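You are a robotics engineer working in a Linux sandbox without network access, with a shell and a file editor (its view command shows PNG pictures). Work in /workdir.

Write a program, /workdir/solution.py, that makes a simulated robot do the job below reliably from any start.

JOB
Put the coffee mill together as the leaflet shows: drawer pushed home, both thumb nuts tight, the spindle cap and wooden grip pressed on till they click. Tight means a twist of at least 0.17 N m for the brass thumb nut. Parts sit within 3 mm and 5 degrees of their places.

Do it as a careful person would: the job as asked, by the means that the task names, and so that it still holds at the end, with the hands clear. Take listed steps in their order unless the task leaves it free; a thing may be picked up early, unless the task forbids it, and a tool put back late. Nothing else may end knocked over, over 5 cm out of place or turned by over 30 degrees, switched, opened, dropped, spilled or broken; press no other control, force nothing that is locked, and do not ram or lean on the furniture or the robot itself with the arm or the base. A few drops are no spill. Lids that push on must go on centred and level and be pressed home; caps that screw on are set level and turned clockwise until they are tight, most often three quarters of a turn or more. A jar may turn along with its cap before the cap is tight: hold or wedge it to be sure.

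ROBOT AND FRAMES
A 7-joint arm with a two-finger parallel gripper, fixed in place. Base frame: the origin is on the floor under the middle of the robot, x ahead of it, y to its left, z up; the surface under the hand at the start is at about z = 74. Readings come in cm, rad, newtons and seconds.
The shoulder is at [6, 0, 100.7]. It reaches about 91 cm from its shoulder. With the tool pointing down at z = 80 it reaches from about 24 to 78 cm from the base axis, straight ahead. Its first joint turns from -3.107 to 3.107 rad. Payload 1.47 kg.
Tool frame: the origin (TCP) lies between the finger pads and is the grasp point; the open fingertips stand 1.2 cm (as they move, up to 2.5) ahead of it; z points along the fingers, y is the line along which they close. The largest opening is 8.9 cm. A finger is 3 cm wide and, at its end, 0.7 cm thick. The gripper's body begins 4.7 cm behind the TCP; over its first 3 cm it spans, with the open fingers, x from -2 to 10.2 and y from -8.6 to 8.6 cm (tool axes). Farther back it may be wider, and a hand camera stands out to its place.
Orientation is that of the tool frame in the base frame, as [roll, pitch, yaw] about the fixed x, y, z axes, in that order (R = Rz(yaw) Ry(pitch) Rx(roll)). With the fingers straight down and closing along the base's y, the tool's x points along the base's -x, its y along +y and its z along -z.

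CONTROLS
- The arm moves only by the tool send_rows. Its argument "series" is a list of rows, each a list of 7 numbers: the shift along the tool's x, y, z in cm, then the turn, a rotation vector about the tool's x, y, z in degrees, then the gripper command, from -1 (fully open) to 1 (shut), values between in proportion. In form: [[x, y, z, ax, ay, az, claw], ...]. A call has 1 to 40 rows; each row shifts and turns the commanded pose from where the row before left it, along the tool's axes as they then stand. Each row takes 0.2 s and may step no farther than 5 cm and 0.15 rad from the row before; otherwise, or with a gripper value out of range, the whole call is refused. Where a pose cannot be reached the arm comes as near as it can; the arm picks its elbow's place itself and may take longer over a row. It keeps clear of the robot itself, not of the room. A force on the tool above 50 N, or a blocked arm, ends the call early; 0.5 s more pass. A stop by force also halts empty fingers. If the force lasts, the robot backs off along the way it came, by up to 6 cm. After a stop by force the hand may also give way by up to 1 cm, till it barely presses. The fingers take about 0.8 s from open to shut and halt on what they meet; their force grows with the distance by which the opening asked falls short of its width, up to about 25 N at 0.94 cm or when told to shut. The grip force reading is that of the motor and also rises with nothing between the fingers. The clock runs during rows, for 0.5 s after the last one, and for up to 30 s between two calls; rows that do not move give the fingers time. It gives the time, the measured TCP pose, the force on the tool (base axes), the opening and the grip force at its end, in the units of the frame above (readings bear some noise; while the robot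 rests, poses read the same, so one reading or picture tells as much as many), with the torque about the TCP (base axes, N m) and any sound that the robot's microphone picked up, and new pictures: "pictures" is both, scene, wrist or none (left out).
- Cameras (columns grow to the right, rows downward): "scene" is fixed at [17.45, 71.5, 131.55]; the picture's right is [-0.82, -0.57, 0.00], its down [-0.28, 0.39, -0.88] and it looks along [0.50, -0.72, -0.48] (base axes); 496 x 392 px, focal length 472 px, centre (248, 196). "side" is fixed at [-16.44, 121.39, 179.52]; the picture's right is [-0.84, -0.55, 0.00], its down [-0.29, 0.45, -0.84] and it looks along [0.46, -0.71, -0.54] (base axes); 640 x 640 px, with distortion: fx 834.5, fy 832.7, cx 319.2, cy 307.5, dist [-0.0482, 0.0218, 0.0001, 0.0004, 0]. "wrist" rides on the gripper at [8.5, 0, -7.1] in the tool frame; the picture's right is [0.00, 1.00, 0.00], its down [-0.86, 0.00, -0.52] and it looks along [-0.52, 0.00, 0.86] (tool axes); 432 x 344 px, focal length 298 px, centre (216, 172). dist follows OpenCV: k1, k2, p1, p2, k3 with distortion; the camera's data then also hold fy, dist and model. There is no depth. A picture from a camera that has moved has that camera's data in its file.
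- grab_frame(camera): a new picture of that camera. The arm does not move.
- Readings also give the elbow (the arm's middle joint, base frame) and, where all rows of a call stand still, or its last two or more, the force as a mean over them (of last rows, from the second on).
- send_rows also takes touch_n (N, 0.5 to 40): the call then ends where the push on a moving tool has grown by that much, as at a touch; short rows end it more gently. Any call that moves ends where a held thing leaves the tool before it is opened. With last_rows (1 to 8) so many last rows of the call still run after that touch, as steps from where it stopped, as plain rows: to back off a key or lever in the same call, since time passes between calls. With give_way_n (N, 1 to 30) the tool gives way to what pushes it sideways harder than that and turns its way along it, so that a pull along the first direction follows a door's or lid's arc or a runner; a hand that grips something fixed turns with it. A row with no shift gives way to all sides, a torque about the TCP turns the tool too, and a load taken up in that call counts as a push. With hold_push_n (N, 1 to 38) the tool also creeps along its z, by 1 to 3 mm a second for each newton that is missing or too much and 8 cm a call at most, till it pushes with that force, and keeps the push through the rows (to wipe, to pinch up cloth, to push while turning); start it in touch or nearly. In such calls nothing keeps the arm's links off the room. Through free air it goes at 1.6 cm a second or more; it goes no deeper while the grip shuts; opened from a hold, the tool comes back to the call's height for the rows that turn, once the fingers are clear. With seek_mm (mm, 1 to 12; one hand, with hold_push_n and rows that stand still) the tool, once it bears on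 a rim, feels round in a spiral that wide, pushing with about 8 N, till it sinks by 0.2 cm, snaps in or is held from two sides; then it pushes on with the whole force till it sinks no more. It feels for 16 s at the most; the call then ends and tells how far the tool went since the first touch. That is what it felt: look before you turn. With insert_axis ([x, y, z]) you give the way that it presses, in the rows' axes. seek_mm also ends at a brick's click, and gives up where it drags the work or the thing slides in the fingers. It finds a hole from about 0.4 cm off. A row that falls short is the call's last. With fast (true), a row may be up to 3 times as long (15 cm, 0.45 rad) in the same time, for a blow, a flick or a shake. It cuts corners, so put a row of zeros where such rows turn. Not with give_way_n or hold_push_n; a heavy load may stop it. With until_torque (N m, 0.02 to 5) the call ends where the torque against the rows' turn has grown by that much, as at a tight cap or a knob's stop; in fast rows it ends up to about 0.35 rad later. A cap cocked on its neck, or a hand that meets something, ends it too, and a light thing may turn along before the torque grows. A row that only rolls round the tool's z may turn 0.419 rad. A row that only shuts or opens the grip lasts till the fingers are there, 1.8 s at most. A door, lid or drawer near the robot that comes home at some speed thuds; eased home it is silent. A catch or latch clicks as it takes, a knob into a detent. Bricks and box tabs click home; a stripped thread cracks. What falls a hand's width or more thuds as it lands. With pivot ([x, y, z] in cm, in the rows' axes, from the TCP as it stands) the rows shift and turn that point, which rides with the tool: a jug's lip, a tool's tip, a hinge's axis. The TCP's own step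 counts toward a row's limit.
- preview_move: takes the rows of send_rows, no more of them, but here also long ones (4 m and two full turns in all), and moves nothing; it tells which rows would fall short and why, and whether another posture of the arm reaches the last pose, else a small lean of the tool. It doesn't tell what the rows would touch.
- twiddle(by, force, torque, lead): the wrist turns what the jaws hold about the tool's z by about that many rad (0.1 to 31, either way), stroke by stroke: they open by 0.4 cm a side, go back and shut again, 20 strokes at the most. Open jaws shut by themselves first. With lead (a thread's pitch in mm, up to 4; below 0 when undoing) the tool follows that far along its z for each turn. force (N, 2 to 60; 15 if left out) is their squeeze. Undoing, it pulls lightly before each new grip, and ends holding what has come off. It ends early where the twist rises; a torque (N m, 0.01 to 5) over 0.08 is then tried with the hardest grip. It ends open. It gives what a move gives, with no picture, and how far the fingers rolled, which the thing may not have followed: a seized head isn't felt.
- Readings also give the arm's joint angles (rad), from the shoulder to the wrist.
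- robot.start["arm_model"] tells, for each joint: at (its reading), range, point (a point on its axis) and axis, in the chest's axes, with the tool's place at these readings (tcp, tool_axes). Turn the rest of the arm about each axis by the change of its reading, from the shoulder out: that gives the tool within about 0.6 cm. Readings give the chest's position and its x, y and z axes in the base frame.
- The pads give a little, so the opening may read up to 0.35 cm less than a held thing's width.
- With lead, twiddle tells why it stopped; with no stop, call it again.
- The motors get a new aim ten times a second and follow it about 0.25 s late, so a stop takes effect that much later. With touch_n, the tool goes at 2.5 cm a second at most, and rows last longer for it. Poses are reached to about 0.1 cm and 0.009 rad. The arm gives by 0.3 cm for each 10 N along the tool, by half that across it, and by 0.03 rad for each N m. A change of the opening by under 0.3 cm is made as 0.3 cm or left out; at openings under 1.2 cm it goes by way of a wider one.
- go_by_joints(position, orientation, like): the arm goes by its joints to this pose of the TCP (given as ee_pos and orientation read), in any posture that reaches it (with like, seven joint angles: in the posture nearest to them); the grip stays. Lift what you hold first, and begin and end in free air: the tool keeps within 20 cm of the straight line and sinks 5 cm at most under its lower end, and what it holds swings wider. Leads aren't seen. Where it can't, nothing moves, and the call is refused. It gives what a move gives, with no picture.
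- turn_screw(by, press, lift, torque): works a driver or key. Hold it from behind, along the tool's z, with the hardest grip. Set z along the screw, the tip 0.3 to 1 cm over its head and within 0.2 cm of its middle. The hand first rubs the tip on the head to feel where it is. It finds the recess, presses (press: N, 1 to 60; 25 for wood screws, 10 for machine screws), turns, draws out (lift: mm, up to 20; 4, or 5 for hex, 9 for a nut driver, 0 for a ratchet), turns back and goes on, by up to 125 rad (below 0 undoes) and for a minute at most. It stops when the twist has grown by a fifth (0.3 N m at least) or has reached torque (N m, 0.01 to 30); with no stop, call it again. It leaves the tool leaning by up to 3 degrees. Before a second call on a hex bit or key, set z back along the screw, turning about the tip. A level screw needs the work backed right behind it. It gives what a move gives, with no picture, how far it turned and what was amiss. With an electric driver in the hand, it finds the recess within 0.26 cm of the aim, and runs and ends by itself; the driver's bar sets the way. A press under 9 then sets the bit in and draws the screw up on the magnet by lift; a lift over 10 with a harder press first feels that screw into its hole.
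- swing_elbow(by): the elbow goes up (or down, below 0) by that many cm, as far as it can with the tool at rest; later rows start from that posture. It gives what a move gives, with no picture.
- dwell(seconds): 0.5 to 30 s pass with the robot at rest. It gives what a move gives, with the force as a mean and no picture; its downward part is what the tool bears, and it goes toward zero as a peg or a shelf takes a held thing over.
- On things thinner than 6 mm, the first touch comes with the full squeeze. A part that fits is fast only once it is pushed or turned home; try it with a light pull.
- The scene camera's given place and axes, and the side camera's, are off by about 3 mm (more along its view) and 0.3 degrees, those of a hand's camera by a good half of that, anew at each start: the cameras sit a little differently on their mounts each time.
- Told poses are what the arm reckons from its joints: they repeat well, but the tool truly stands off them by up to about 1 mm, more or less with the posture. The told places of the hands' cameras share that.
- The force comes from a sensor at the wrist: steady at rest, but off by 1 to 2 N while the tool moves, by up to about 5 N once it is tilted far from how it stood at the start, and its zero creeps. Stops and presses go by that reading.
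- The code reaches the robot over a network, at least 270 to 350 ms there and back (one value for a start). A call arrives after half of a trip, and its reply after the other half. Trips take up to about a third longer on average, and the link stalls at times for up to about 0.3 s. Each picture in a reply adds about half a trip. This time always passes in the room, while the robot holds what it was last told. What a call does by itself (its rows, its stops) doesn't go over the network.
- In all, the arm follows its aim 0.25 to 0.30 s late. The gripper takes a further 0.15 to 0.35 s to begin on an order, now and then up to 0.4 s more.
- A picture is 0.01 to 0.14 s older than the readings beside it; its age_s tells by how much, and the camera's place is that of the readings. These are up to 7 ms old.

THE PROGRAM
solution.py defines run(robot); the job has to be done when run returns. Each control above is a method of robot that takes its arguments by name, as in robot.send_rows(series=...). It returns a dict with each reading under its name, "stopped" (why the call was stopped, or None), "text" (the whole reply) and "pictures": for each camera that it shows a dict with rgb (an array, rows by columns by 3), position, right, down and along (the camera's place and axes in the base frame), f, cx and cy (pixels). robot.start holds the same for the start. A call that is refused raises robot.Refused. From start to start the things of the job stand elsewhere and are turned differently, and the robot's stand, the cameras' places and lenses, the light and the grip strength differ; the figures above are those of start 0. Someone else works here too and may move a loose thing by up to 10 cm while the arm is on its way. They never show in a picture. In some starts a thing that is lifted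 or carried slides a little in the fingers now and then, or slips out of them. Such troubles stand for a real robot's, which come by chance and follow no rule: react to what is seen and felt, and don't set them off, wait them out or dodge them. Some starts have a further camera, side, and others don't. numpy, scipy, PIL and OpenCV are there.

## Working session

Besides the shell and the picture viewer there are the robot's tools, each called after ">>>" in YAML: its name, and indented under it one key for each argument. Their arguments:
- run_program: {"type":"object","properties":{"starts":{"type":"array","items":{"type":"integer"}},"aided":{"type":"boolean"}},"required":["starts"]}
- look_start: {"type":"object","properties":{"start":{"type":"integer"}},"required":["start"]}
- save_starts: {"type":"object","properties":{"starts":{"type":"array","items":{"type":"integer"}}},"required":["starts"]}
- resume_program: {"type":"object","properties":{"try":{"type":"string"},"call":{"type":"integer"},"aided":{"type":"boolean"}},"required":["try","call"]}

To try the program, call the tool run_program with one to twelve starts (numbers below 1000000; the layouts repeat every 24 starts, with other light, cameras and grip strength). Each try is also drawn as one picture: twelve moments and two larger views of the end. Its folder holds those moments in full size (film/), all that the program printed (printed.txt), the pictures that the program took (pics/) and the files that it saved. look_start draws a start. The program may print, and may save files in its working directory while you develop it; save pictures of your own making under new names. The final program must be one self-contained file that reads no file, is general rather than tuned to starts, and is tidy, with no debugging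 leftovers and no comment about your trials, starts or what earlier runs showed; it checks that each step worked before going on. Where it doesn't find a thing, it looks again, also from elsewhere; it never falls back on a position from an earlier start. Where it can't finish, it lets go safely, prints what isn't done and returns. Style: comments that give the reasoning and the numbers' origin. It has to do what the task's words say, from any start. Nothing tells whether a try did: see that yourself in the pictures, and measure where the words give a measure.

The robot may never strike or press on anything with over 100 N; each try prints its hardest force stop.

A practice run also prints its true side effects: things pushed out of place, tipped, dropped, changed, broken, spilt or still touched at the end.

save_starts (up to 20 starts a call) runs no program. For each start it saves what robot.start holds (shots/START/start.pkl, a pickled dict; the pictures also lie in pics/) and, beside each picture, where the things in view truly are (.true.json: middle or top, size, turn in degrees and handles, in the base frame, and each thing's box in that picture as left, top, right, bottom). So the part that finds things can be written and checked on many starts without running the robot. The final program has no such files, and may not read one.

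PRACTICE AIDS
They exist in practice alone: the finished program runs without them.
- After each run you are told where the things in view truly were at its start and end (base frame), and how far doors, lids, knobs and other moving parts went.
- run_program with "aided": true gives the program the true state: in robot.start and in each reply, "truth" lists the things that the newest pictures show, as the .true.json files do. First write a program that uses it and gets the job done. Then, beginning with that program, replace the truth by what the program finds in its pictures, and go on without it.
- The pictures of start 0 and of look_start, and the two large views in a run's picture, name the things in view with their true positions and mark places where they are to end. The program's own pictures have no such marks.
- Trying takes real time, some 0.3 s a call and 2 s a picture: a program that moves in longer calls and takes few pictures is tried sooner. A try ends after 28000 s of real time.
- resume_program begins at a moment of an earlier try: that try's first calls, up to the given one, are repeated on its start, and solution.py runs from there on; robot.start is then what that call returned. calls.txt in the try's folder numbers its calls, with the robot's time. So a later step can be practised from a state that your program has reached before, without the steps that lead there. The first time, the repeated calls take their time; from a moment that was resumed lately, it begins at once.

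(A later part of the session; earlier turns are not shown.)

```bash
cd /workdir; cat src/i_handle.py
```

```text
# ---------------------------------------------------------------- handling things

TOUCH = 4.0                     # N; the force reading wanders by 1 to 2 N while the tool moves
LIFT = 3.0                      # frees a part from the boards' pegs and from the spindle's holder


class Handler(Scout):
    """Takes parts, sets them down, and shifts the mill."""

    def push(self, goal, step=0.1, force=TOUCH):
        """Move till something is met.  A stop may be mere noise, so a second push has to confirm it."""
        for attempt in range(5):
            start = self.arm.pose
            if self.move(goal, step=step, touch_n=force):
                return True
            if attempt and length(self.arm.pose[:3, 3] - start[:3, 3]) < 0.08:
                break
            step = min(step, 0.15)
        return length(self.arm.pose[:3, 3] - goal[:3, 3]) < 0.08

    def take(self, part, grasp, start, views, lift):
        """Close the fingers on a part, lift it, and look how it sits in them."""
        arm, part.pose = self.arm, start
        arm.grip(grasp.opening)
        self.travel(backed(start @ grasp.tool, HOVER))
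        view, others = self.look(), self.things(part)
        before, seen = score(part, views, others), len(view.outline(part, others)) > 30
        lean = 3 if part.shape.size > 2.5 else 0.3
        doubt = (0.3, 0.3, 0.2, lean, lean, 3 if part.spins else 0.001)
        fit(part, views + [view], others, doubt, start, reaches=(3, 2, 1.5))
        LOG("take", part.name, round(before, 2), round(score(part, [view], others), 2), seen, part.middle - carry(start, part.shape.middle))  #D
        SHOW("take_" + part.name, [view], [part], others)  #D
        if seen and score(part, [view], others) < 0.4 * before:
            raise Trouble(f"the {part.name} is no longer where it was seen")
        tool = part.pose @ grasp.tool
        arrived = self.push(backed(tool, 1.2), 0.5) and self.push(tool, 0.2)
        if not arrived and length(arm.pose[:3, 3] - tool[:3, 3]) > 0.25:
            self.move(backed(arm.aim, HOVER))
            self.barred.append(tool)
            self.review(part)
            raise Trouble(f"the fingers met something on their way to the {part.name}")
        arm.grip(0)
        LOG("grip", arm.opening, grasp.width, (inverse(tool) @ arm.pose)[:3, 3])  #D
        if abs(arm.opening - grasp.width) > 0.35:
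            width = arm.opening
            part.phantoms += [part.middle] * (width < 0.25)
            self.release(max(grasp.opening, width + 0.6))
            if width > grasp.width:
                self.barred.append(tool)
            raise Trouble(f"the fingers closed to {width:.1f} cm on the {part.name}, not to {grasp.width:.1f}")
        # The pads centre the part between them; along them it stays where it was.
        self.held, self.grasp, self.gauged, part.seat, part.misses = part, grasp, True, None, 0
        self.hold = shift(*(inverse(arm.pose) @ tool)[:3, 3] * [1, 0, 1]) @ inverse(grasp.tool)
        if not self.push(raised(arm.aim, lift), 0.5, 12):
            self.release()
            raise Trouble(f"the {part.name} is caught on something")
        view = self.look()      # so far its place is equally unsure in all directions
        self.gauge(view, np.cross(part.middle - view.camera[:3, 3], view.tool[:3, 1]))
        sunk = (carry(start, part.shape.skin) + lift)[:, 2].min() - carry(part.pose, part.shape.skin)[:, 2].min()
        if sunk > 0.7:          # it may still be on its peg
            self.push(raised(arm.aim, sunk * Z), 0.5, 12)

    def gauge(self, view, way=Z, threaded=False):
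        """Find how the held part sits between the pads.  It can only slide along them and swing round
        the line on which they close.  One picture can't tell a shift along its line of sight, so the `way`
        in which the part may be a little off is given.  A long slide is sought the way that it would fall."""
        part, tool, others = self.held, view.tool, self.things()
        pinch = carry(self.grasp.tool, (finger_reach(self.grasp.width) - 0.6) * Z)

        def axes(way):
            across = unit(np.cross(tool[:3, 1], way))
            return np.transpose([across, tool[:3, 1], np.cross(across, tool[:3, 1])])

        def refined(pose, way, slide, swing):
            guess = Thing(part.shape, pose)
            fit(guess, [view], others, (0.001, 0.1, slide, rock, swing, rock), axes(way), reaches, True, pinch)
            return *evidence(guess, [view], others, True), guess.pose

        # The pads hold a small part, and the crank's hub, truer than a picture can tell.
        start, reaches = tool @ self.hold, (3, 2, 1.5)
        rock, swing = (1, 1.5) if part.shape.size > 2.5 and part.shape is not CRANK else (0.001, 0.4)
        if part.shape is HOPPER:        # the pads roll on its curved wall
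            rock, reaches = 3, (7, 5, 3, 2, 1.5)
            start = max((refined(turn(tool[:3, 0], roll, carry(start, pinch)) @ start, way, 0.15, 2)
                         for roll in range(-9, 10, 3)), key=first)[2]
        shown, total, kept = refined(start, way, 0.15, swing)
        across, _, down = axes(Z).T
        offsets = lattice(3.5, 0.12, across, down)
        bias = 0.12 * np.sqrt(2 * np.abs(offsets @ across) + 0.15 * np.abs(offsets @ down))
        rough = []
        for swing in () if threaded else range(-100, 101, 4):
            swung = turn(tool[:3, 1], swing, carry(start, pinch)) @ start
            scores = view.sweep(part.shape, swung, offsets, True) - bias - 0.001 * abs(swing)
            rough.append((scores.max(), swing, shift(*offsets[scores.argmax()]) @ swung))
        # Some edge of the room always fits a part of which little shows, so then a slide has to be clearly better.
        found, margin = [(shown / total, kept)], np.interp(total, (500, 1000), (0.12, 0.06))
        for _, swing, guess in sorted(rough, key=first)[-4:]:
            shown, own, guess = refined(guess, Z, 0.3, 3)
            found.append((shown / max(own, 0.8 * total) - margin - 0.003 * min(abs(swing), 40), guess))
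        worth, pose = max(found, key=first)
        change = inverse(tool) @ pose @ inverse(self.hold)  #D
        LOG("gauge", part.name, round(total), [round(f[0], 2) for f in found], carry(pose, pinch) - carry(tool @ self.hold, pinch), np.degrees(rotation_vector(change)), self.arm.opening)  #D
        self.hold, part.pose, self.gauged = inverse(tool) @ pose, pose, worth > 0.2
        SHOW("gauge_" + part.name, [view], [part], others, True)  #D

    def release(self, opening=None):
        """Open the fingers and draw them straight back."""
        self.held = None
        self.arm.grip(opening or self.grasp.opening)
        self.move(backed(self.arm.aim, 1.5), step=0.5)
        self.move(backed(self.arm.aim, HOVER - 1.5))

    def rests(self, part, reserved):
        """Poses in which a part could be let go over a free spot of the table, each with a cost.  Upright is
        best.  A round part that has to lie is so turned that a hand leaning by 55 degrees gets at its top."""
        spots = np.c_[GRID[::4, ::4].reshape(-1, 2), np.full(GRID[::4, ::4, 0].size, TABLE + 0.5)]
        away = length((spots - self.arm.shoulder)[:, :2])
        spots = spots[(away > (34 if tilt_of(part.pose) < 30 else 44)) & (away < 58) & (spots[:, 0] > 37)]
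        room = clearance(dots(spots)[:, None], self.things(part) + reserved, False, part.shape.radius + 6)
        elsewhere = length((spots - part.middle)[:, :2]) > 4
        spot = spots[np.argmax(8 * room - length(spots - part.middle) + 30 * elsewhere)]
        yaws, drops = np.arange(0, 360, 20), (0, 0.4, 0.9)
        ways = [(turn(Z, yaw), drop, 6 * drop) for yaw in (yaws if part.spins else [0]) for drop in drops
                if part.shape is not SPINDLE]
        if part.spins:          # it falls flat when it is let go
            ways += [(turn(Z, yaw) @ turn(axis, lean), 0, 12 + abs(lean) / 3)
                     for yaw in yaws for axis in (X, Y) for lean in (-65, -35, 35, 65)]
        else:
            planner = self.planner(part)
            hands = np.array([shift(*spot + 2.7 * Z) @ hand_down(yaw + 180, 55) for yaw in yaws])
            paths = ways_in(hands)
            retake = planner.awkwardness(hands) + planner.crowding(paths, 4) + planner.stretching(paths)
            leans = (part.lies, 90) if part.lies < 70 else (part.lies,)
            choice = np.argsort(retake)[:6]
            if tilt_of(part.pose) > 135 and not part.flips:     # the hand has to lean so far that it can't get low
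                choice, leans, drops = range(len(yaws)), (90, 103), (0.4, 1.2, 2, 2.8, 3.6)
            ways += [(turn(Z, yaws[k]) @ turn(Y, lean), drop, min(retake[k], 30) + 6 + 6 * drop + 10 * part.moves)
                     for k in choice for lean in leans for drop in drops]
        poses, costs = [], []
        for attitude, drop, cost in ways:
            for pose in part.alike(attitude @ shift(*-part.shape.middle)):
                poses.append(shift(*spot[:2], TABLE + drop - carry(pose, part.shape.skin)[:, 2].min()) @ pose)
                costs.append(cost)
        return np.array(poses), np.array(costs, float)

    def put_down(self, reserved=()):
        """Set the held part down on a free spot."""
        part = self.held
        grasp = Grasp(inverse(self.hold), self.grasp.width, self.grasp.opening)
        poses, costs = self.rests(part, list(reserved))
        planner = self.planner()
        for drop in (0, 0.6, 1.5):      # the fingers may reach lower than the part
            tools = raised(poses, drop * Z) @ grasp.tool
            cost, number = planner.cheapest(grasp, tools, costs + planner.awkwardness(tools), LIFT * Z)
            if np.isfinite(cost):
                break
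        else:
            raise Trouble(f"there is no place to put the {part.name} down")
        LOG("put_down", part.name, carry(poses[number], part.shape.middle), round(tilt_of(poses[number])), drop, round(cost, 1))  #D
        self.travel(raised(tools[number], (LIFT + (1 if self.gauged else 1.5 * part.shape.size)) * Z))
        self.gauge(self.look())
        tool = raised(poses[number], drop * Z) @ inverse(self.hold)
        if angle_between(tool[:3, 2], self.arm.pose[:3, 2]) > 10:   # it has swung on the way; better let it topple
            tool = raised(self.arm.aim, (TABLE + drop - carry(part.pose, part.shape.skin)[:, 2].min()) * Z)
        falls = carry(tool @ self.hold, part.shape.skin)[:, 2].min() > TABLE + 1
        if self.push(raised(tool, 0.7 * Z), 0.4):
            self.push(tool if falls else raised(tool, -0.5 * Z), 0.15)
        self.release()

    def set_aside(self, part, views, reserved=(), lift=LIFT * Z, hemmed=None):
        """Move a part to a handier spot.  Where no grasp gets at it, raking it
        out and moving the part that hems it in are tried by turns."""
        plan = self.planner(part).carrying(part, lift, *self.rests(part, list(reserved)), LIFT * Z, 90)
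        if plan:
            self.take(part, *plan[:2], views, lift)
            self.put_down(reserved)
            part.moves += 1
            return
        part.rakes += 1
        gaps = {other: other.distance(carry(part.pose, part.shape.skin)).min() for other in self.things(part)
                if other in self.parts and other.seat is None}
        if part.rakes % 2 or hemmed or min(gaps.values(), default=9) > 2:
            return self.rake(part)
        other = min(gaps, key=gaps.get)
        self.set_aside(other, self.find(other), reserved, hemmed=part)

    def ways_for_rake(self, part):
        """Ways to draw a part by 4 cm, every 10 degrees round, each with a cost.  The part had
        better not run into anything, and should end within reach and with room above it."""
        skin, others = carry(part.pose, part.shape.skin), self.things(part)
        ways = np.array([4 * turn(Z, heading(part.middle - self.arm.shoulder) + angle)[:3, 0]
                         for angle in range(0, 360, 10)])
        costs = 0.5 * np.maximum(0, length((part.middle + ways - self.arm.shoulder)[:, :2]) - 70)
        obstacles = [thing for thing in others if thing not in self.boards or skin[:, 2].min() < TABLE + 0.4]
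        for share in (0.15, 0.4, 0.7, 1):
            swept = dots((skin + share * ways[:, None] + 0.2 * Z).reshape(-1, 3)).reshape(len(ways), -1, 4)
            costs -= 3 * clearance(swept, obstacles, False, 1.5)
        above = part.middle + ways[:, None] + np.arange(2.5, 9)[:, None] * Z
        costs -= 2 * clearance(dots(above.reshape(-1, 3)).reshape(len(ways), -1, 4), others, False, 3)
        return ways, costs + np.random.default_rng(part.rakes).random(len(ways))    # a second try goes another way

    def plan_rake(self, part, opening, tools, ways, costs, pressing=False):
        """The best of some hand poses and ways, given a cost for each pair: its cost, the opening, pose and way."""
        planner, alone, closed = self.planner(part), Planner(self.arm, [part]), min(opening, 2.4)

        def keep(count, more):
            best = np.argsort(costs.min(1) + more)[:count]
            return tools[best], (costs + more[:, None])[best]

        tools, costs = keep(3000, planner.awkwardness(tools) + planner.crowding(tools[:, None], closed))
        tools, costs = keep(600, planner.crowding(ways_in(tools), opening)
                            + planner.crowding(tools[:, None], (opening + closed) / 2) / 4
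                            + alone.crowding(ways_in(tools)[:, int(pressing):], opening))
        tools, costs = keep(600 // np.isfinite(costs).sum(1).max(initial=1), planner.stretching(ways_in(tools)))
        tool, way = np.nonzero(np.isfinite(costs))
        if not len(tool):
            return np.inf, opening, None, None
        paths = np.array([[raised(tools[t], share * ways[w]) for share in (0, 0.5, 1)] for t, w in zip(tool, way)])
        costs = costs[tool, way] + planner.crowding(paths, closed) + planner.stretching(paths)
        costs += planner.crowding(ways_in(paths[:, -1]), opening) / 4
        return costs.min(), opening, tools[tool[costs.argmin()]], ways[way[costs.argmin()]]

    def rake(self, part):
        """No proper grasp gets at a part, so it is drawn to where there is more room: nipped anyhow,
        or swept along with the shut fingers or, if there is no room for that, with their tips on its top."""
        skin, outward = carry(part.pose, part.shape.skin), heading(part.middle - self.arm.shoulder)
        top = skin[skin[:, 2] > skin[:, 2].max() - 0.15].mean(0)
        attitudes = np.array([hand_down(outward + yaw, lean) for lean in range(0, 70, 10) for yaw in range(0, 360, 10)])
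        points = [part.middle, [*top[:2], (top[2] + skin[:, 2].min()) / 2]]
        offsets = list(itertools.product(np.linspace(-1, 1, 7), (0, 0.3, 0.6, 0.9, 1.2)))
        spots = list(itertools.product(points, offsets))
        if part.shape.size > 4:         # a large part can be nipped anywhere
            spots += zip(carry(part.pose, part.shape.core[:70]), itertools.cycle(offsets))
        tips = np.concatenate([shift(*point) @ attitudes @ shift(x, 0, depth) for point, (x, depth) in spots])
        tips = tips[tips[:, 2, 3] - 1.5 * np.abs(tips[:, 2, 0]) > TABLE + 0.1]
        surface = carry(part.pose, part.shape.edges[0][:, 0])
        holds = nip_depths(tips, surface[np.random.default_rng(0).permutation(len(surface))[:400]])
        tips, risks = tips[holds > 0.25], 20 * np.maximum(0, 0.9 - holds[holds > 0.25, None])
        ways, costs = self.ways_for_rake(part)
        on_top = backed(shift(*top) @ attitudes[:108], finger_reach(0))
        behind, numbers, slips = sweeps(part, unit(ways))
        slips = np.where(numbers == range(len(ways)), slips, np.inf)
        plans = [self.plan_rake(part, 0, on_top, ways, np.tile(20 + costs, (len(on_top), 1)), True),
                 self.plan_rake(part, 0, behind, ways, 6 + slips + costs)]
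        for opening in (3.8, 5.5, WIDEST) if len(tips) else ():
            plans.append(self.plan_rake(part, opening, backed(tips, finger_reach(3)), ways, risks + costs))
        number = np.argmin([plan[0] for plan in plans])
        cost, opening, tool, way = plans[number]
        LOG("rake", part.name, [round(plan[0], 1) for plan in plans])  #D
        if np.isinf(cost):
            raise Trouble(f"the fingers can't get at the {part.name}")
        LOG("rake", opening, tool[:3, 3], round(angle_between(tool[:3, 2], -Z)), way, self.arm.solve(tool)[0])  #D
        self.arm.grip(opening)
        self.travel(backed(tool, HOVER))
        if number:
            self.push(tool, 0.3)
            self.arm.grip(0)
            LOG("nipped", self.arm.opening, self.arm.force, self.arm.joints)  #D
            self.push(raised(self.arm.aim, way), 0.3, 8)
            LOG("drawn", self.arm.opening, self.arm.force, self.arm.joints)  #D
        elif not self.push(backed(tool, -0.5), 0.2):
            self.move(raised(self.arm.aim, way), step=0.2, hold_push_n=4)
        self.arm.grip(opening)
        self.move(backed(self.arm.aim, HOVER))
        part.pose = raised(part.pose, way if number else way / 2)

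    def ways_for_mill(self, home, stuck):
        """The best way to slide the mill home: aside from its neighbours, to a spot where it can
        turn, round, and into place.  Gives the way's poses and the parts that are in it."""
        start = np.r_[self.mill.pose[:2, 3], heading(self.mill.pose[:3, 0])]
        end = np.r_[home[:2, 3], start[2] + wrap(heading(home[:3, 0]) - start[2])]
        corners = np.array([[start, start + aside, [*via, start[2]], [*via, end[2]], end] for aside in lattice(3, 1.5)
                            for via in end[:2] + list(itertools.product((3, 0, -3, -6, -9, -12, -15), (0, -2, 2)))])
        ways = np.concatenate([np.linspace(corners[:, leg], corners[:, leg + 1], count, axis=1)
                               for leg, count in enumerate((3, 8, 13, 6))], 1)
        costs = 0.1 * length(np.diff(corners[..., :2], axis=1)).sum(1)
        cos, sin = np.cos(np.radians(ways[..., 2:])), np.sin(np.radians(ways[..., 2:]))
        blocked = {}
        for thing in self.things(self.mill):
            points = carry(thing.pose, thing.shape.skin)
            points = points[length(points[:, :2] - (start + end)[:2] / 2) < 36]
            if not len(points):
                continue
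            x, y = (points[::len(points) // 90 + 1, k] - ways[..., k, None] for k in (0, 1))
            gaps = np.maximum(np.abs(x * cos + y * sin) - 8.8, np.abs(y * cos - x * sin + 0.25) - 8.0).min(-1)
            if thing in self.parts:     # at the end it must leave the fingers room, and the drawer its lane
                lane = np.maximum(np.abs(x * cos + y * sin) - 8, np.abs(y * cos - x * sin + 16) - 9)[:, -1].min(-1)
                blocked[thing] = (gaps.min(1) < np.minimum(1.0, gaps[:, 0] - 0.15)) | (gaps[:, -1] < 1.8) | (lane < 0)
                costs += blocked[thing] * (40 if thing in stuck else 4)
            else:
                costs += 6 * np.maximum(0, np.minimum(0.8, gaps[:, 0]) - gaps.min(1))
        best = costs.argmin()
        LOG("mill way", corners[best].round(1).tolist(), round(costs[best], 1), [part.name for part in blocked if blocked[part][best]])  #D
        way = [start]
        for corner in corners[best, 1:]:    # it twists in the fingers, so it is looked at every 3 cm or 15 degrees
            count = int(np.ceil(np.abs((corner - way[-1]) / (3, 3, 15)).max() - 0.1))
            way += list(np.linspace(way[-1], corner, 1 + count)[1:])
        return ([shift(x, y, TABLE) @ turn(Z, yaw) for x, y, yaw in way if abs(yaw - start[2]) < 125],
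                [part for part in blocked if blocked[part][best]])

    def drag_mill(self, way):
        """Clamp the wall between the mill's well and its front or back, and slide the mill along.
        That takes up to 15 N.  False if it stuck."""
        arm, planner = self.arm, self.planner(self.mill)
        clamps = np.array([shift(0, side * 4.2, 10.35) @ hand_down(yaw) for side in (1, -1) for yaw in (0, 180)])
        tools = np.array(way) @ clamps[:, None]
        joints, reached = arm.solve(tools)
        wrist = np.unwrap(joints[:, 6].reshape(len(clamps), -1))
        costs = np.abs(wrist).max(1) + planner.crowding(tools, 5.8) + 10 * ~reached.reshape(len(clamps), -1).all(1)
        clamp = clamps[costs.argmin()]
        arm.grip(5.8)
        self.travel(backed(self.mill.pose @ clamp, HOVER))
        if not (self.refit_mill([self.look()]) and self.push(self.mill.pose @ clamp, 0.4)):
            self.move(backed(arm.aim, HOVER))
            raise Trouble("the fingers did not get into the mill's well")
        arm.grip(0)
        LOG("clamp", arm.opening)  #D
        for goal in way[1:] + way[-1:]:
            grasp = inverse(self.mill.pose) @ arm.aim
            went = arm.glide(goal @ grasp, step=1.0, degrees=5, touch_n=26)
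            self.place_mill(arm.pose @ inverse(grasp))
            self.mill.pose = shift(*self.mill.pose[:2, 3], TABLE) @ turn(Z, heading(self.mill.pose[:3, 0]))
            found = self.search_mill([self.look()], 1.8, 18)
            if not (found and went) or angle_between((self.mill.pose @ clamp)[:3, 0], arm.pose[:3, 0]) > 23:
                break           # twisted any farther, the wall would lever the fingers open
            LOG("drag", self.mill.pose[:2, 3] - goal[:2, 3], round(wrap(heading(self.mill.pose[:3, 0]) - heading(goal[:3, 0]))), "lag", np.degrees(rotation_vector(inverse(self.mill.pose @ clamp) @ arm.pose))[2].round(), arm.opening, arm.force)  #D
        arm.glide(self.mill.pose @ clamp, step=0.5, degrees=5, touch_n=10)      # take the twist out of the grip
        self.release(6.0)
        return went

    def bring_mill(self):
        """Slide the mill to where the arm reaches all round it: between the boards,
        50 cm from the shoulder, with the drawer's opening toward the robot."""
        between = np.mean([board.middle[1] for board in self.boards])
        home = shift(self.arm.shoulder[0] + 50, between, TABLE) @ turn(Z, -90)
        stuck, near = [], 2.2
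        for _ in range(14):
            try:
                way, blockers = self.ways_for_mill(home, stuck)
                off = inverse(home) @ self.mill.pose
                blockers = [part for part in blockers if part not in stuck]
                if blockers:
                    stuck.append(part := blockers[0])
                    lane = [Thing(DRAWER, home @ shift(0, -y)) for y in (16, 22)]
                    self.set_aside(part, self.find(part), [Thing(MILL, pose) for pose in (*way, home)] + lane)
                    stuck.pop()
                elif length(off[:3, 3]) > near or abs(heading(off[:3, 0])) > 8:
                    if not self.drag_mill(way):
                        near = 3.5      # the arm can work there too, with a little less choice
                    self.check_mill()
                    stuck = []
                else:
                    return
            except TROUBLES as trouble:
                self.recover(trouble)
        raise Trouble("the mill could not be brought within reach")

    def let_go(self):
        """Set the held part down: on a free spot if one will do, and else on whatever is below it."""
        try:
            self.put_down()
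        except TROUBLES:
            if not self.held:
                raise
            self.push(raised(self.arm.aim, (TABLE - self.arm.aim[2, 3]) * Z), 0.3)
            self.release()

    def recover(self, trouble):
        """Get back to empty fingers in free air, with the mill's place known."""
        print("Trying again:", trouble)
        LOG("TROUBLE", trouble)  #D
        for remedy in [self.let_go] * bool(self.held) + [self.check_mill]:
            try:
                remedy()
            except TROUBLES as again:
                print("Trying again:", again)
                LOG("TROUBLE", again)  #D
```

```bash
cd /workdir; sed -n 1,230p src/j_job.py
```

```text
# ---------------------------------------------------------------- the job

# Where to try when a part misses an opening: the openings catch it from about 0.15 cm off.
PECKS = np.array([(0, 0, 0)] * 2 + [radius * turn(Z, angle)[:3, 0] for radius, angles in (
    (0.16, (0, 180, 60, 240, 120, 300)), (0.32, (0, 180, 45, 225, 135, 315, 90, 270))) for angle in angles])
WOBBLY = ("spindle", "crank")       # the spindle leans on its foot, and the crank turns with it
SAG = shift(z=0.09) @ turn(Y, 4)    # the crank hangs in the play of its hexagon


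class Job(Handler):
    """The steps of the leaflet."""

    def mounted(self, name):
        return next(part for part in self.parts if part.name == name and part.seat is not None)

    def frame(self, guide):
        """The mill's frame as it would be if a mounted part sat exactly in its seat."""
        return self.mill.pose if guide == "mill" else self.mounted(guide).pose @ inverse(self.mounted(guide).seat)

    def refit_guide(self, guide, views):
        """Fit the mill, and the part on it that the next one has to fit, if enough of them shows."""
        others = self.things() + [self.held] * bool(self.held)
        if not self.refit_mill(views) and evidence(self.mill, views, others)[1] > 600 * len(views):
            raise Trouble("the mill is not where it was")
        if guide == "mill":
            return
        part = self.mounted(guide)
        seat, starts = self.mill.pose @ part.seat, [part.pose]
        end = {"spindle": SPINDLE_END, "crank": CRANK_END}.get(guide, part.shape)
        others.remove(part)
        if sum(len(view.outline(Thing(end, part.pose), others)) for view in views) < 40:
            return
        doubt = (0.15, 0.15, 0.001, 0.001, 0.001, 0.001)
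        if guide == "spindle":          # till the bush is on, its end can be 1.5 cm to any side
            x, y, _ = (inverse(seat) @ best_shift(end, seat, views, lattice(1.7, 0.08))[1])[:3, 3] / 12
            starts.append(seat @ nudge(np.array([0, 0, 0, -y, x, 0])))
            doubt = (0.06, 0.06, 0.001, 3, 3, 0.001)
        if guide == "crank":            # one picture can't tell how far it sags
            turned = max((best_shift(CRANK, seat @ turn(Z, yaw) @ SAG, views, lattice(0.15, 0.15))
                          for yaw in np.arange(-90, 90, 1.5)), key=first)[1]
            starts, sag = (starts + [turned], 0.001) if len(views) == 1 else ([turned], 1.5)
            doubt = (0.03, 0.03, 0.001, 0.001, sag, 5)
        fits = [Thing(part.shape, start) for start in starts]
        scores = [fit(guess, views, others, doubt, self.mill.pose, (4, 2.5, 2, 1.5), pivot=np.zeros(3))
                  for guess in fits]
        if max(scores) > 0.33:          # one picture has to speak clearly for a jump
            part.pose = fits[np.argmax(scores - 0.1 / len(views) ** 2 * np.arange(len(scores)))].pose
        LOG("guide", guide, np.round(scores, 2), (inverse(self.mill.pose) @ part.pose @ inverse(part.seat) @ shift(z=19))[:3, 3], np.degrees(rotation_vector(inverse(self.mill.pose) @ self.frame(guide))))  #D

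    def sight_crank(self):
        """Look where the crank points.  Gives its angle from the leaflet's direction."""
        self.refit_guide("crank", self.look_at(self.mounted("crank"), 3))
        return heading((inverse(self.mill.pose) @ self.frame("crank"))[:3, 0])

    def work(self, poses, force=3.0):
        """Move the held part through poses while it is pressed lightly down."""
        down = -self.arm.aim[2, :3]
        self.move(*poses, step=0.1, degrees=2, hold_push_n=force, insert_axis=down.tolist(), touch_n=25)

    def circle(self, radius, twist):
        """Free a part that hangs on an edge: twice round a small circle, with one twist to and fro."""
        start, axis = self.arm.aim, self.held.pose[:3, 3]
        self.work([raised(turn(Z, twist * np.sin(np.radians(angle / 2)), axis) @ start, radius * turn(Z, angle)[:3, 0])
                   for angle in range(0, 720, 45)] + [start], 4 if twist else 3)

    def snug(self, seat):
        """A lid has only 0.2 cm of play between the bridge and the hopper's rim.  So it is
        laid on the rim, slid up to the bridge, and worked along that till it drops in."""
        self.push(raised(self.arm.aim, -0.55 * seat[:3, 1]))
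        LOG("snug", (inverse(seat) @ self.held.pose)[:3, 3], self.arm.force)  #D
        start = self.arm.aim
        self.work([raised(start, side * seat[:3, 0]) for side in (0.2, -0.2, 0.1, -0.1, 0)])
        LOG("snug", (inverse(seat) @ self.held.pose)[:3, 3], self.arm.force)  #D
        self.push(raised(self.arm.aim, -0.6 * Z))

    def caught(self):
        """Whether the held part is on a pin, which stops it to both sides.  It is
        tried the way that the fingers close, since along the pads it could swing."""
        start, way = self.arm.aim, unit(self.arm.aim[:3, 1] * [1, 1, 0])
        for side in (1, -1):
            free = self.push(raised(start, 0.55 * side * way))
            LOG("caught?", not free, (self.arm.pose[:3, 3] - start[:3, 3]) @ way, self.arm.force)  #D
            self.move(start, step=0.2)
            if free:
                return False
        return True

    def lower(self, step, goal):
        """Bring the held part down through its gates to a goal in the mill's frame.  Part and gate
        are fitted in the same picture, so the errors of the camera and of the arm drop out."""
        arm, part = self.arm, self.held
        middle = carry(goal, part.shape.middle)[2]
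        floor = step.seat[2, 3] + middle - carry(step.seat, part.shape.middle)[2]

        def tool_at(gate, height, peck=PECKS[0]):
            frame, aside = self.frame(gate.guide), gate.aside * step.seat[:3, 1] + (height - floor) * Z
            if gate.guide == "spindle":     # the part follows its lean, but stays level
                frame = raised(self.mill.pose, carry(frame, height * Z) - carry(self.mill.pose, height * Z))
            return shift(*peck) @ frame @ shift(*aside) @ goal @ inverse(self.hold)

        def foot(gate):
            frame = self.mill.pose if gate.guide == "spindle" else self.frame(gate.guide)
            return carry(inverse(frame), part.middle)[2] - middle + floor

        def sight(gate, known_height=False):
            view = self.look()
            self.gauge(view, np.cross(view.tool[:3, 1], Z) if known_height else Z,
                       threaded=gate != step.gates[0] and step.gates[0].guide == "spindle")
            self.refit_guide(gate.guide, [view])
            SHOW("sight_" + part.name, [view], [part, self.mill] + [p for p in self.parts if p.seat is not None and p.name == gate.guide], self.things() + [part], True)  #D
            room = self.planner().crowding(tool_at(gate, floor + 0.4)[None, None], self.grasp.width)[0]
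            if np.isinf(room) or not self.gauged:
                raise Trouble(f"the {part.name} has slid too far in the fingers")

        def depth(gate):
            """How far the part is through a gate.  The crank's end gives by 0.4 cm under a push."""
            return gate.height - 0.4 * (gate.guide == "crank") - foot(gate)

        def through(gate, peck, circling):
            """Try a spot.  A nut's thread may catch at once, so there the stud is felt for sideways."""
            deep = max(foot(gate) + depth(gate) - 0.75, floor - 0.3)
            if self.push(tool_at(gate, gate.height + 0.4, peck), 0.4):
                self.push(tool_at(gate, deep, peck))
            if circling and depth(gate) < 0.42:
                self.circle(0.11, step.twist * (gate.guide == "bridge"))
                self.push(tool_at(gate, deep, peck))
            LOG("gate", gate.height, int(circling), round(foot(gate), 2), arm.force, (inverse(self.frame(gate.guide) @ step.seat) @ part.pose)[:2, 3])  #D
            if part.name == "nut" and -0.1 < depth(gate) <= 0.42:
                return self.caught()
            return depth(gate) > 0.42

        def sink(gate, below, peck):
            """Go on down to a height.  One that seemed through but soon sticks may only have slid in the fingers."""
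            end = below - 0.35 * (below == floor and not step.drop)     # to be sure of touching the seat
            if below < foot(gate) - 0.6:
                self.push(tool_at(gate, below + 0.4, peck), 0.3)
            if foot(gate) > end + 0.15:
                self.push(tool_at(gate, end, peck))
            if part.name == "lid":          # on the rim it is 0.3 cm short, on the bridge 0.9
                LOG("lid", round(foot(gate), 2), arm.force)  #D
                if on_rim := -0.3 < foot(gate) - floor < 0.62:
                    self.snug(self.mill.pose @ step.seat)
                return on_rim and foot(gate) > floor - 0.4
            for radius in (0.12, 0.22):
                LOG("stall?", round(foot(gate), 2), round(below, 2), arm.force)  #D
                if foot(gate) > below + 0.17 + step.drop / 2:
                    self.circle(radius, step.twist * (below == floor))
                    self.push(tool_at(gate, end))
            return foot(gate) < below + 0.3 or depth(gate) > 0.6 or part.name == "nut"

        self.travel(tool_at(step.gates[0], step.gates[0].height + 2.2))
        for gate, below in zip(step.gates, [gate.height + 0.6 for gate in step.gates[1:]] + [floor]):
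            for number, peck in enumerate(PECKS):
                error = foot(gate) - gate.height
                rested = number % 7 == 1 and abs(error) < 0.35 and gate.guide != "crank"
                if rested:          # resting on the gate tells how deep the part sits in the fingers
                    self.hold = inverse(arm.pose) @ raised(part.pose, -error * Z)
                if number:
                    back = 2.2 if number % 7 == 1 and gate == step.gates[0] else 0.6
                    self.move(raised(arm.aim, (back + max(0, -error)) * Z), step=0.4)
                if not number or number % 7 == 1:
                    sight(gate, rested)
                if through(gate, peck, number > 0) and sink(gate, below, peck):
                    break
            else:
                raise Trouble(f"the {part.name} does not go into its place")
        LOG("lowered", round(foot(gate), 2), round(floor, 2), arm.force)  #D

    def slide_in(self, step):
        """Set the drawer's far end on the mill's foot, which leads into the opening, and slide it in."""
        def tool_at(out, up, nose, aside=0.0):
            return (self.mill.pose @ step.seat @ shift(aside, -out, up)
                    @ turn(X, -nose, DRAWER.bounds[1]) @ inverse(self.hold))

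        self.travel(tool_at(12.1, 2.5, 2))
        self.gauge(self.look())
        self.push(tool_at(12.1, 0.6, 2), 0.4)
        for up, aside in itertools.product((-0.08, 0.12), (0, 0.2, -0.2, 0.4, -0.4)):
            self.move(tool_at(11.9, up, 2, aside), step=0.2)
            entered = self.push(tool_at(10.3, up, 1.5, aside), 0.12, 5)
            LOG("drawer", up, aside, entered, carry(inverse(self.mill.pose), self.held.pose[:3, 3]), self.arm.force)  #D
            if not entered:
                continue
            for lift in (0, 0.25, -0.2):        # it may rub on the floor or the roof
                self.move(raised(self.arm.aim, lift * Z), step=0.2)
                if self.push(tool_at(DRAWER_OUT, 0.05 + lift, 0.3, aside / 2), 0.3, 6):
                    return
                LOG("drawer", carry(inverse(self.mill.pose), self.held.pose[:3, 3]), self.arm.force)  #D
            if length(self.held.pose[:3, 3] - carry(self.mill.pose, step.seat[:3, 3])) < 6.5:
                return                          # from here on the roof keeps it from tipping
        self.move(tool_at(12.1, 0.1, 2), tool_at(12.1, 3, 2), step=0.5)
        raise Trouble("the drawer does not go into its opening")

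    def push_drawer(self, part, step):
        """Ease the drawer home with the edge of the shut fingers on its knob."""
        def tool_at(out):
            return (self.mill.pose @ step.seat @ shift(0, -4.7 - out, 1.75 + finger_reach(0)) @ hand_down(90))

        out = length(part.pose[:3, 3] - (self.mill.pose @ step.seat)[:3, 3])
        self.arm.grip(0)
        self.travel(backed(tool_at(out + 1), HOVER))
        if self.push(tool_at(out + 1), 0.5):
            self.push(tool_at(0.8), 0.3, 8)
            self.push(tool_at(-0.5), 0.08, 8)   # the mill itself slides at about 14 N
            LOG("pushed", (inverse(tool_at(0)) @ self.arm.pose)[:3, 3], self.arm.force)  #D
        self.move(self.arm.aim @ shift(-1))
        self.move(backed(self.arm.aim, HOVER + 2))

    def tighten(self, part, step):
        """Run the nut down its stud in strokes of the wrist, till two of them in a row end at the torque.
        The thread advances about 0.1 cm a turn, so it takes some eight strokes."""
        arm, stud = self.arm, carry(self.mill.pose, step.seat[:3, 3])
        bearing = heading(stud - arm.shoulder) + 150

        def tool_at(tips):
            return shift(*stud[:2], tips + finger_reach(2.4)) @ hand_down(bearing)

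        def spin(angle, **options):
            return arm.glide(*(arm.aim @ turn(Z, share * angle / 3) for share in (1, 2, 3)), degrees=20, **options)

        tips = max(part.pose[2, 3] + 0.1, stud[2] + 0.35)   # they stay clear of the bridge
        arm.grip(3.6)
        self.travel(backed(tool_at(tips), HOVER))
        self.refit_guide("mill", [self.look()])
        stud, stops = carry(self.mill.pose, step.seat[:3, 3]), 0
        if not self.push(tool_at(tips), 0.3):
            self.move(backed(arm.aim, HOVER))
            raise Trouble("the fingers met something on their way to the nut")
```

```bash
cd /workdir; sed -n 231,460p src/j_job.py
```

```text
        for stroke in range(16):
            arm.grip(0)
            # Weak fingers slip on the nut at about 0.2 N m, so after a while less is asked.
            torque, zero = TIGHT + (0.035 if stroke < 10 else 0.012), arm.twist
            spin(300, until_torque=torque, **({"hold_push_n": 3} if not stroke else {}))
            stops = stops + 1 if "torque grew" in arm.stopped or abs(arm.twist - zero) > torque else 0
            LOG("stroke", stroke, stops, arm.opening, arm.pose[:3, 3] - stud, arm.force, round(arm.twist - zero, 3))  #D
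            if stops == 2:
                break
            arm.grip(3.5)
            spin(wrap(heading(arm.aim[:3, 0]) - bearing + 150) - 150)
            tips = max(tips - 0.09, stud[2] + 0.35)
            arm.glide(tool_at(tips))
        self.release(3.6)
        if stops < 2:
            part.seat = None    # it is looked at afresh; on its head it would not take the thread
            raise Trouble("the nut has not come tight")

    def press(self, part, step):
        """Press on the part's top with the shut fingertips, harder and harder till it clicks."""
        arm, top = self.arm, carry(part.pose, part.shape.bounds[1, 2] * Z)
        tool = shift(*top + finger_reach(0) * Z) @ hand_down(heading(top - arm.shoulder))
        if arm.clicked:
            return
        arm.grip(0)
        self.travel(backed(tool, 3))
        self.push(backed(tool, 0.5), 0.4)
        self.push(backed(tool, -0.8))
        for force in (8, 14, 20, 26, 32, 38):
            arm.send([[0, 0, 0, 0, 0, 0, 1]] * 12, hold_push_n=force)
            LOG("press", force, arm.pose[:3, 3] - tool[:3, 3], arm.force, arm.clicked)  #D
            if arm.clicked:
                break
        else:                   # a push fit may need 45 N; plain rows stop by themselves at 50
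            arm.send([[0, 0, 0.1, 0, 0, 0, 1]] * 8)
        arm.aim = arm.pose
        self.move(backed(tool, 0.5), step=0.3)
        self.move(backed(tool, 4))
        if not arm.clicked:
            raise Trouble(f"the {part.name} has not clicked")

    def examine(self, part, step):
        """Look at a part on the mill, from more sides if in doubt.  Gives how far short of
        its seat it is; one that is out of line counts as loose, and one not seen as lost."""
        guide, views = step.gates[-1].guide if step.gates else "mill", []
        # The smaller the part, the less a fit tells of its lean; on the spindle it leans along.
        slant = max(10 * (guide in WOBBLY or part.name in WOBBLY), 2.5 + 14 / part.shape.size)
        for count, least in ((2, 0.47), (4, 0.38)):
            views = self.look_at(part, count, views=views)
            self.refit_guide(guide, views)
            seat, others = self.frame(guide) @ step.seat, self.things(part)
            way, found = seat[:3, 2] if step.gates else -seat[:3, 1], []
            _, stuck = best_shift(part.shape, seat, views, np.arange(-0.2, 9, 0.1)[:, None] * way)
            for start in (part.pose, seat, stuck):
                guess, doubt = Thing(part.shape, start), (0.4, 0.4, 0.4, 5, 5, 5 if part.spins else 0.001)
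                found.append((fit(guess, views, others, doubt, start), guess.pose))
            worth, pose = max(found, key=first)
            error = carry(pose, part.shape.middle * Z) - carry(seat, part.shape.middle * Z)
            short, aside = error @ way, length(np.cross(error, way))
            askew = max(angle_between(pose[:3, k], seat[:3, k]) for k in ((0, 2) if part.name == "lid" else (2,)))
            LOG("examine", part.name, [round(f[0], 2) for f in found], "short %.2f aside %.2f askew %.1f" % (short, aside, askew))  #D
            SHOW("examine_" + part.name, views, [Thing(part.shape, pose)], others)  #D
            if worth > least and aside < (1 if part.name in ("spindle", "drawer") else 0.38) and askew < slant:
                # All but the two with play rest flat, whatever the fit's noise says.
                flat = raised(seat, carry(pose, part.shape.middle) - carry(seat, part.shape.middle))
                part.pose = pose if part.name in WOBBLY else flat
                if count > 2 or not step.slack < short < 0.45:
                    return short
        if worth < FAIR:
            part.lose()
            raise Trouble(f"the {part.name} is not to be seen in its place")
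        part.pose, part.seat = pose, None
        raise Trouble(f"the {part.name} is not in line with its place")

    def mount(self, part, step):
        """Take a loose part and put it on the mill.  If no grasp does for both, it is first moved to a handier spot."""
        views = self.find(part)
        if step.name == "grip":
            self.sight_crank()
        if step.name == "bridge":       # in the fingers it will hide the spindle
            self.refit_guide("spindle", self.look_at(Thing(CAP, self.mill.pose @ shift(z=16)), 2, 20))
        frame = self.frame("crank" if step.name == "grip" else "mill")
        seat, lift = frame @ step.seat, LIFT * Z
        error = part.middle - carry(seat, part.shape.middle)
        if length(error) < 0.15 + step.proud / 2 and angle_between(part.alike(part.pose)[:, :3, 2], Z).min() < 10:
            part.seat, part.pose = step.seat, seat      # it is in its seat, or on its thread, already
            return
        if step.gates:
            if length(error[:2]) < 1.5:                 # it hangs above its seat
                lift = max(LIFT, TABLE + step.gates[0].height + 1 - carry(part.pose, part.shape.skin)[:, 2].min()) * Z
            entry = (step.gates[0].height - step.seat[2, 3] + 2.2) * Z
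            goals = part.alike(raised(seat, (step.proud + step.drop) * Z))
        else:
            entry, goals = (DRAWER_OUT - 12) * seat[:3, 1], (seat @ shift(0, -DRAWER_OUT))[None]
        planner = self.planner(part)
        for number, thing in enumerate(planner.things):
            if thing.shape is SPINDLE and thing.seat is not None:       # a leaning spindle gives way
                planner.things[number] = Thing(SPINDLE, self.mill.pose @ thing.seat)
        plan = planner.carrying(part, lift, goals, 0, entry)
        LOG("plan", part.name, round(planner.cost, 1), plan and (round(plan[0].cost, 1), round(angle_between((plan[1] @ plan[0].tool)[:3, 2], -Z)), round(angle_between((plan[2] @ plan[0].tool)[:3, 2], -Z))))  #D
        if plan is None:
            return self.set_aside(part, views, lift=lift)
        self.arm.clicked = False
        self.take(part, *plan[:2], views, lift)
        try:
            if step.gates:
                self.lower(step, inverse(frame) @ plan[2])
            else:
                self.slide_in(step)
        except TROUBLES:
            if self.held and step.gates and length(part.middle[:2] - seat[:2, 3]) < 6:     # straight up and off again
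                lowest = carry(part.pose, part.shape.skin)[:, 2].min()
                self.push(raised(self.arm.aim, max(0, TABLE + step.gates[0].height + 1.5 - lowest) * Z), 0.4, 12)
            raise
        self.release()
        # From here on its pose is kept close to the seat's, whichever way round it went on.
        part.seat, part.pose = step.seat, raised(seat, part.middle - carry(seat, part.shape.middle))

    def do(self, step):
        """Carry out a step, and look that it has worked."""
        finish = {"drawer": self.push_drawer, "nut": self.tighten, "cap": self.press, "grip": self.press}.get(step.name)
        seat = carry(self.mill.pose, step.seat[:3, 3])
        started = step.gates[0].height - step.seat[2, 3] + 0.1 if step.gates else 7
        part = min((part for part in self.parts if part.name == step.name and part.seat is None),
                   key=lambda part: 999 if part.pose is None else length(part.middle - seat))
        for attempt in range(20):
            try:
                if part.seat is None:
                    self.mount(part, step)
                if part.seat is None:
                    continue
                short, fast = self.examine(part, step), False
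                if finish and short < started:
                    finish(part, step)
                    short, fast = self.examine(part, step), bool(step.proud)
                if short < max(step.slack, 0.27 * (attempt > 2)):   # the task allows 0.3 cm
                    return
                part.seat = part.seat if fast or step.name == "drawer" else None
                raise Trouble(f"the {part.name} is {short:.1f} cm short of its seat")
            except TROUBLES as trouble:
                self.recover(trouble)
        raise Trouble(f"the {part.name} did not get into its place")

    def aim_crank(self):
        """Pressing the cap and the grip may have turned the crank.
        Lead it back with the fingers loosely round the grip."""
        def tool_at(angle):
            return self.mill.pose @ turn(Z, angle) @ shift(THROW, 0, 19.3 + finger_reach(3.1)) @ hand_down()

        for allowed in (1.3, 1.5, 2, 4):    # at the grip, 2 degrees make 0.3 cm
            angle = self.sight_crank()
            grip = self.mounted("grip")
            grip.pose = self.frame("crank") @ grip.seat
            if abs(angle) < allowed:
                return
            self.arm.grip(4.8)
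            self.travel(backed(tool_at(angle), HOVER))
            if self.push(tool_at(angle), 0.4):
                self.arm.grip(3.1)      # the gap to either side is worth half a degree
                self.move(*map(tool_at, np.linspace(angle, -0.5 * np.sign(angle), 6)), step=0.3, touch_n=10)
                grip.pose = self.mill.pose @ SAG @ grip.seat
            self.release(4.8)
        raise Trouble("the crank does not point as in the leaflet")

    def right_spindle(self):
        """The presses leave the spindle leaning toward the crank in the play of its bearings.  Take it by the
        cap, first across the crank and then along it, rock it over, and leave it on the mill's axis."""
        for yaw in (0, 90):
            self.arm.grip(3.6)
            self.travel(backed(self.mill.pose @ shift(z=18.5 + finger_reach(1.8)) @ hand_down(yaw), HOVER))
            self.refit_guide("mill", [self.look()])
            tool = self.mill.pose @ shift(z=18.5 + finger_reach(1.8)) @ hand_down(yaw)
            if self.push(tool, 0.3):
                self.arm.grip(0)
                LOG("right", yaw, self.arm.opening, self.arm.force)  #D
                if yaw:
                    self.move(raised(tool, -0.55 * self.mill.pose[:3, 0]), step=0.05, touch_n=5)
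                    LOG("rocked", (inverse(self.mill.pose) @ self.arm.pose)[:3, 3], self.arm.force)  #D
                    self.move(tool, step=0.1)
            self.release(3.6)

    def withdraw(self):
        """Leave the hand empty and well above the mill."""
        try:
            if self.held:
                self.let_go()
            self.travel(shift(self.arm.shoulder[0] + 36, 0, 110) @ hand_down())
            self.arm.grip(WIDEST)
        except TROUBLES as trouble:
            print("The hand stays where it is:", trouble)


def persist(action):
    """Do something, with two more tries if it fails."""
    for _ in range(2):
        try:
            return action()
        except TROUBLES as trouble:
            print("Trying again:", trouble)
    return action()


def run(robot):
    job, steps = Job(robot), list(STEPS)
    try:
        persist(job.take_stock)
        job.bring_mill()
        while steps:
            CHECKPOINT(job, steps)  #D
            job.do(steps[0])
            steps.pop(0)
        persist(job.right_spindle)
        persist(job.aim_crank)
        LOG("END angle", heading((inverse(job.mill.pose) @ job.frame("crank"))[:3, 0]), job.arm.clicked); END(job)  #D
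        print("The mill is put together.")
    except TROUBLES as trouble:
        print(f"Stopped: {trouble}.  Not done:", ", ".join(step.name for step in steps) or "the crank's direction")
    job.withdraw()
```

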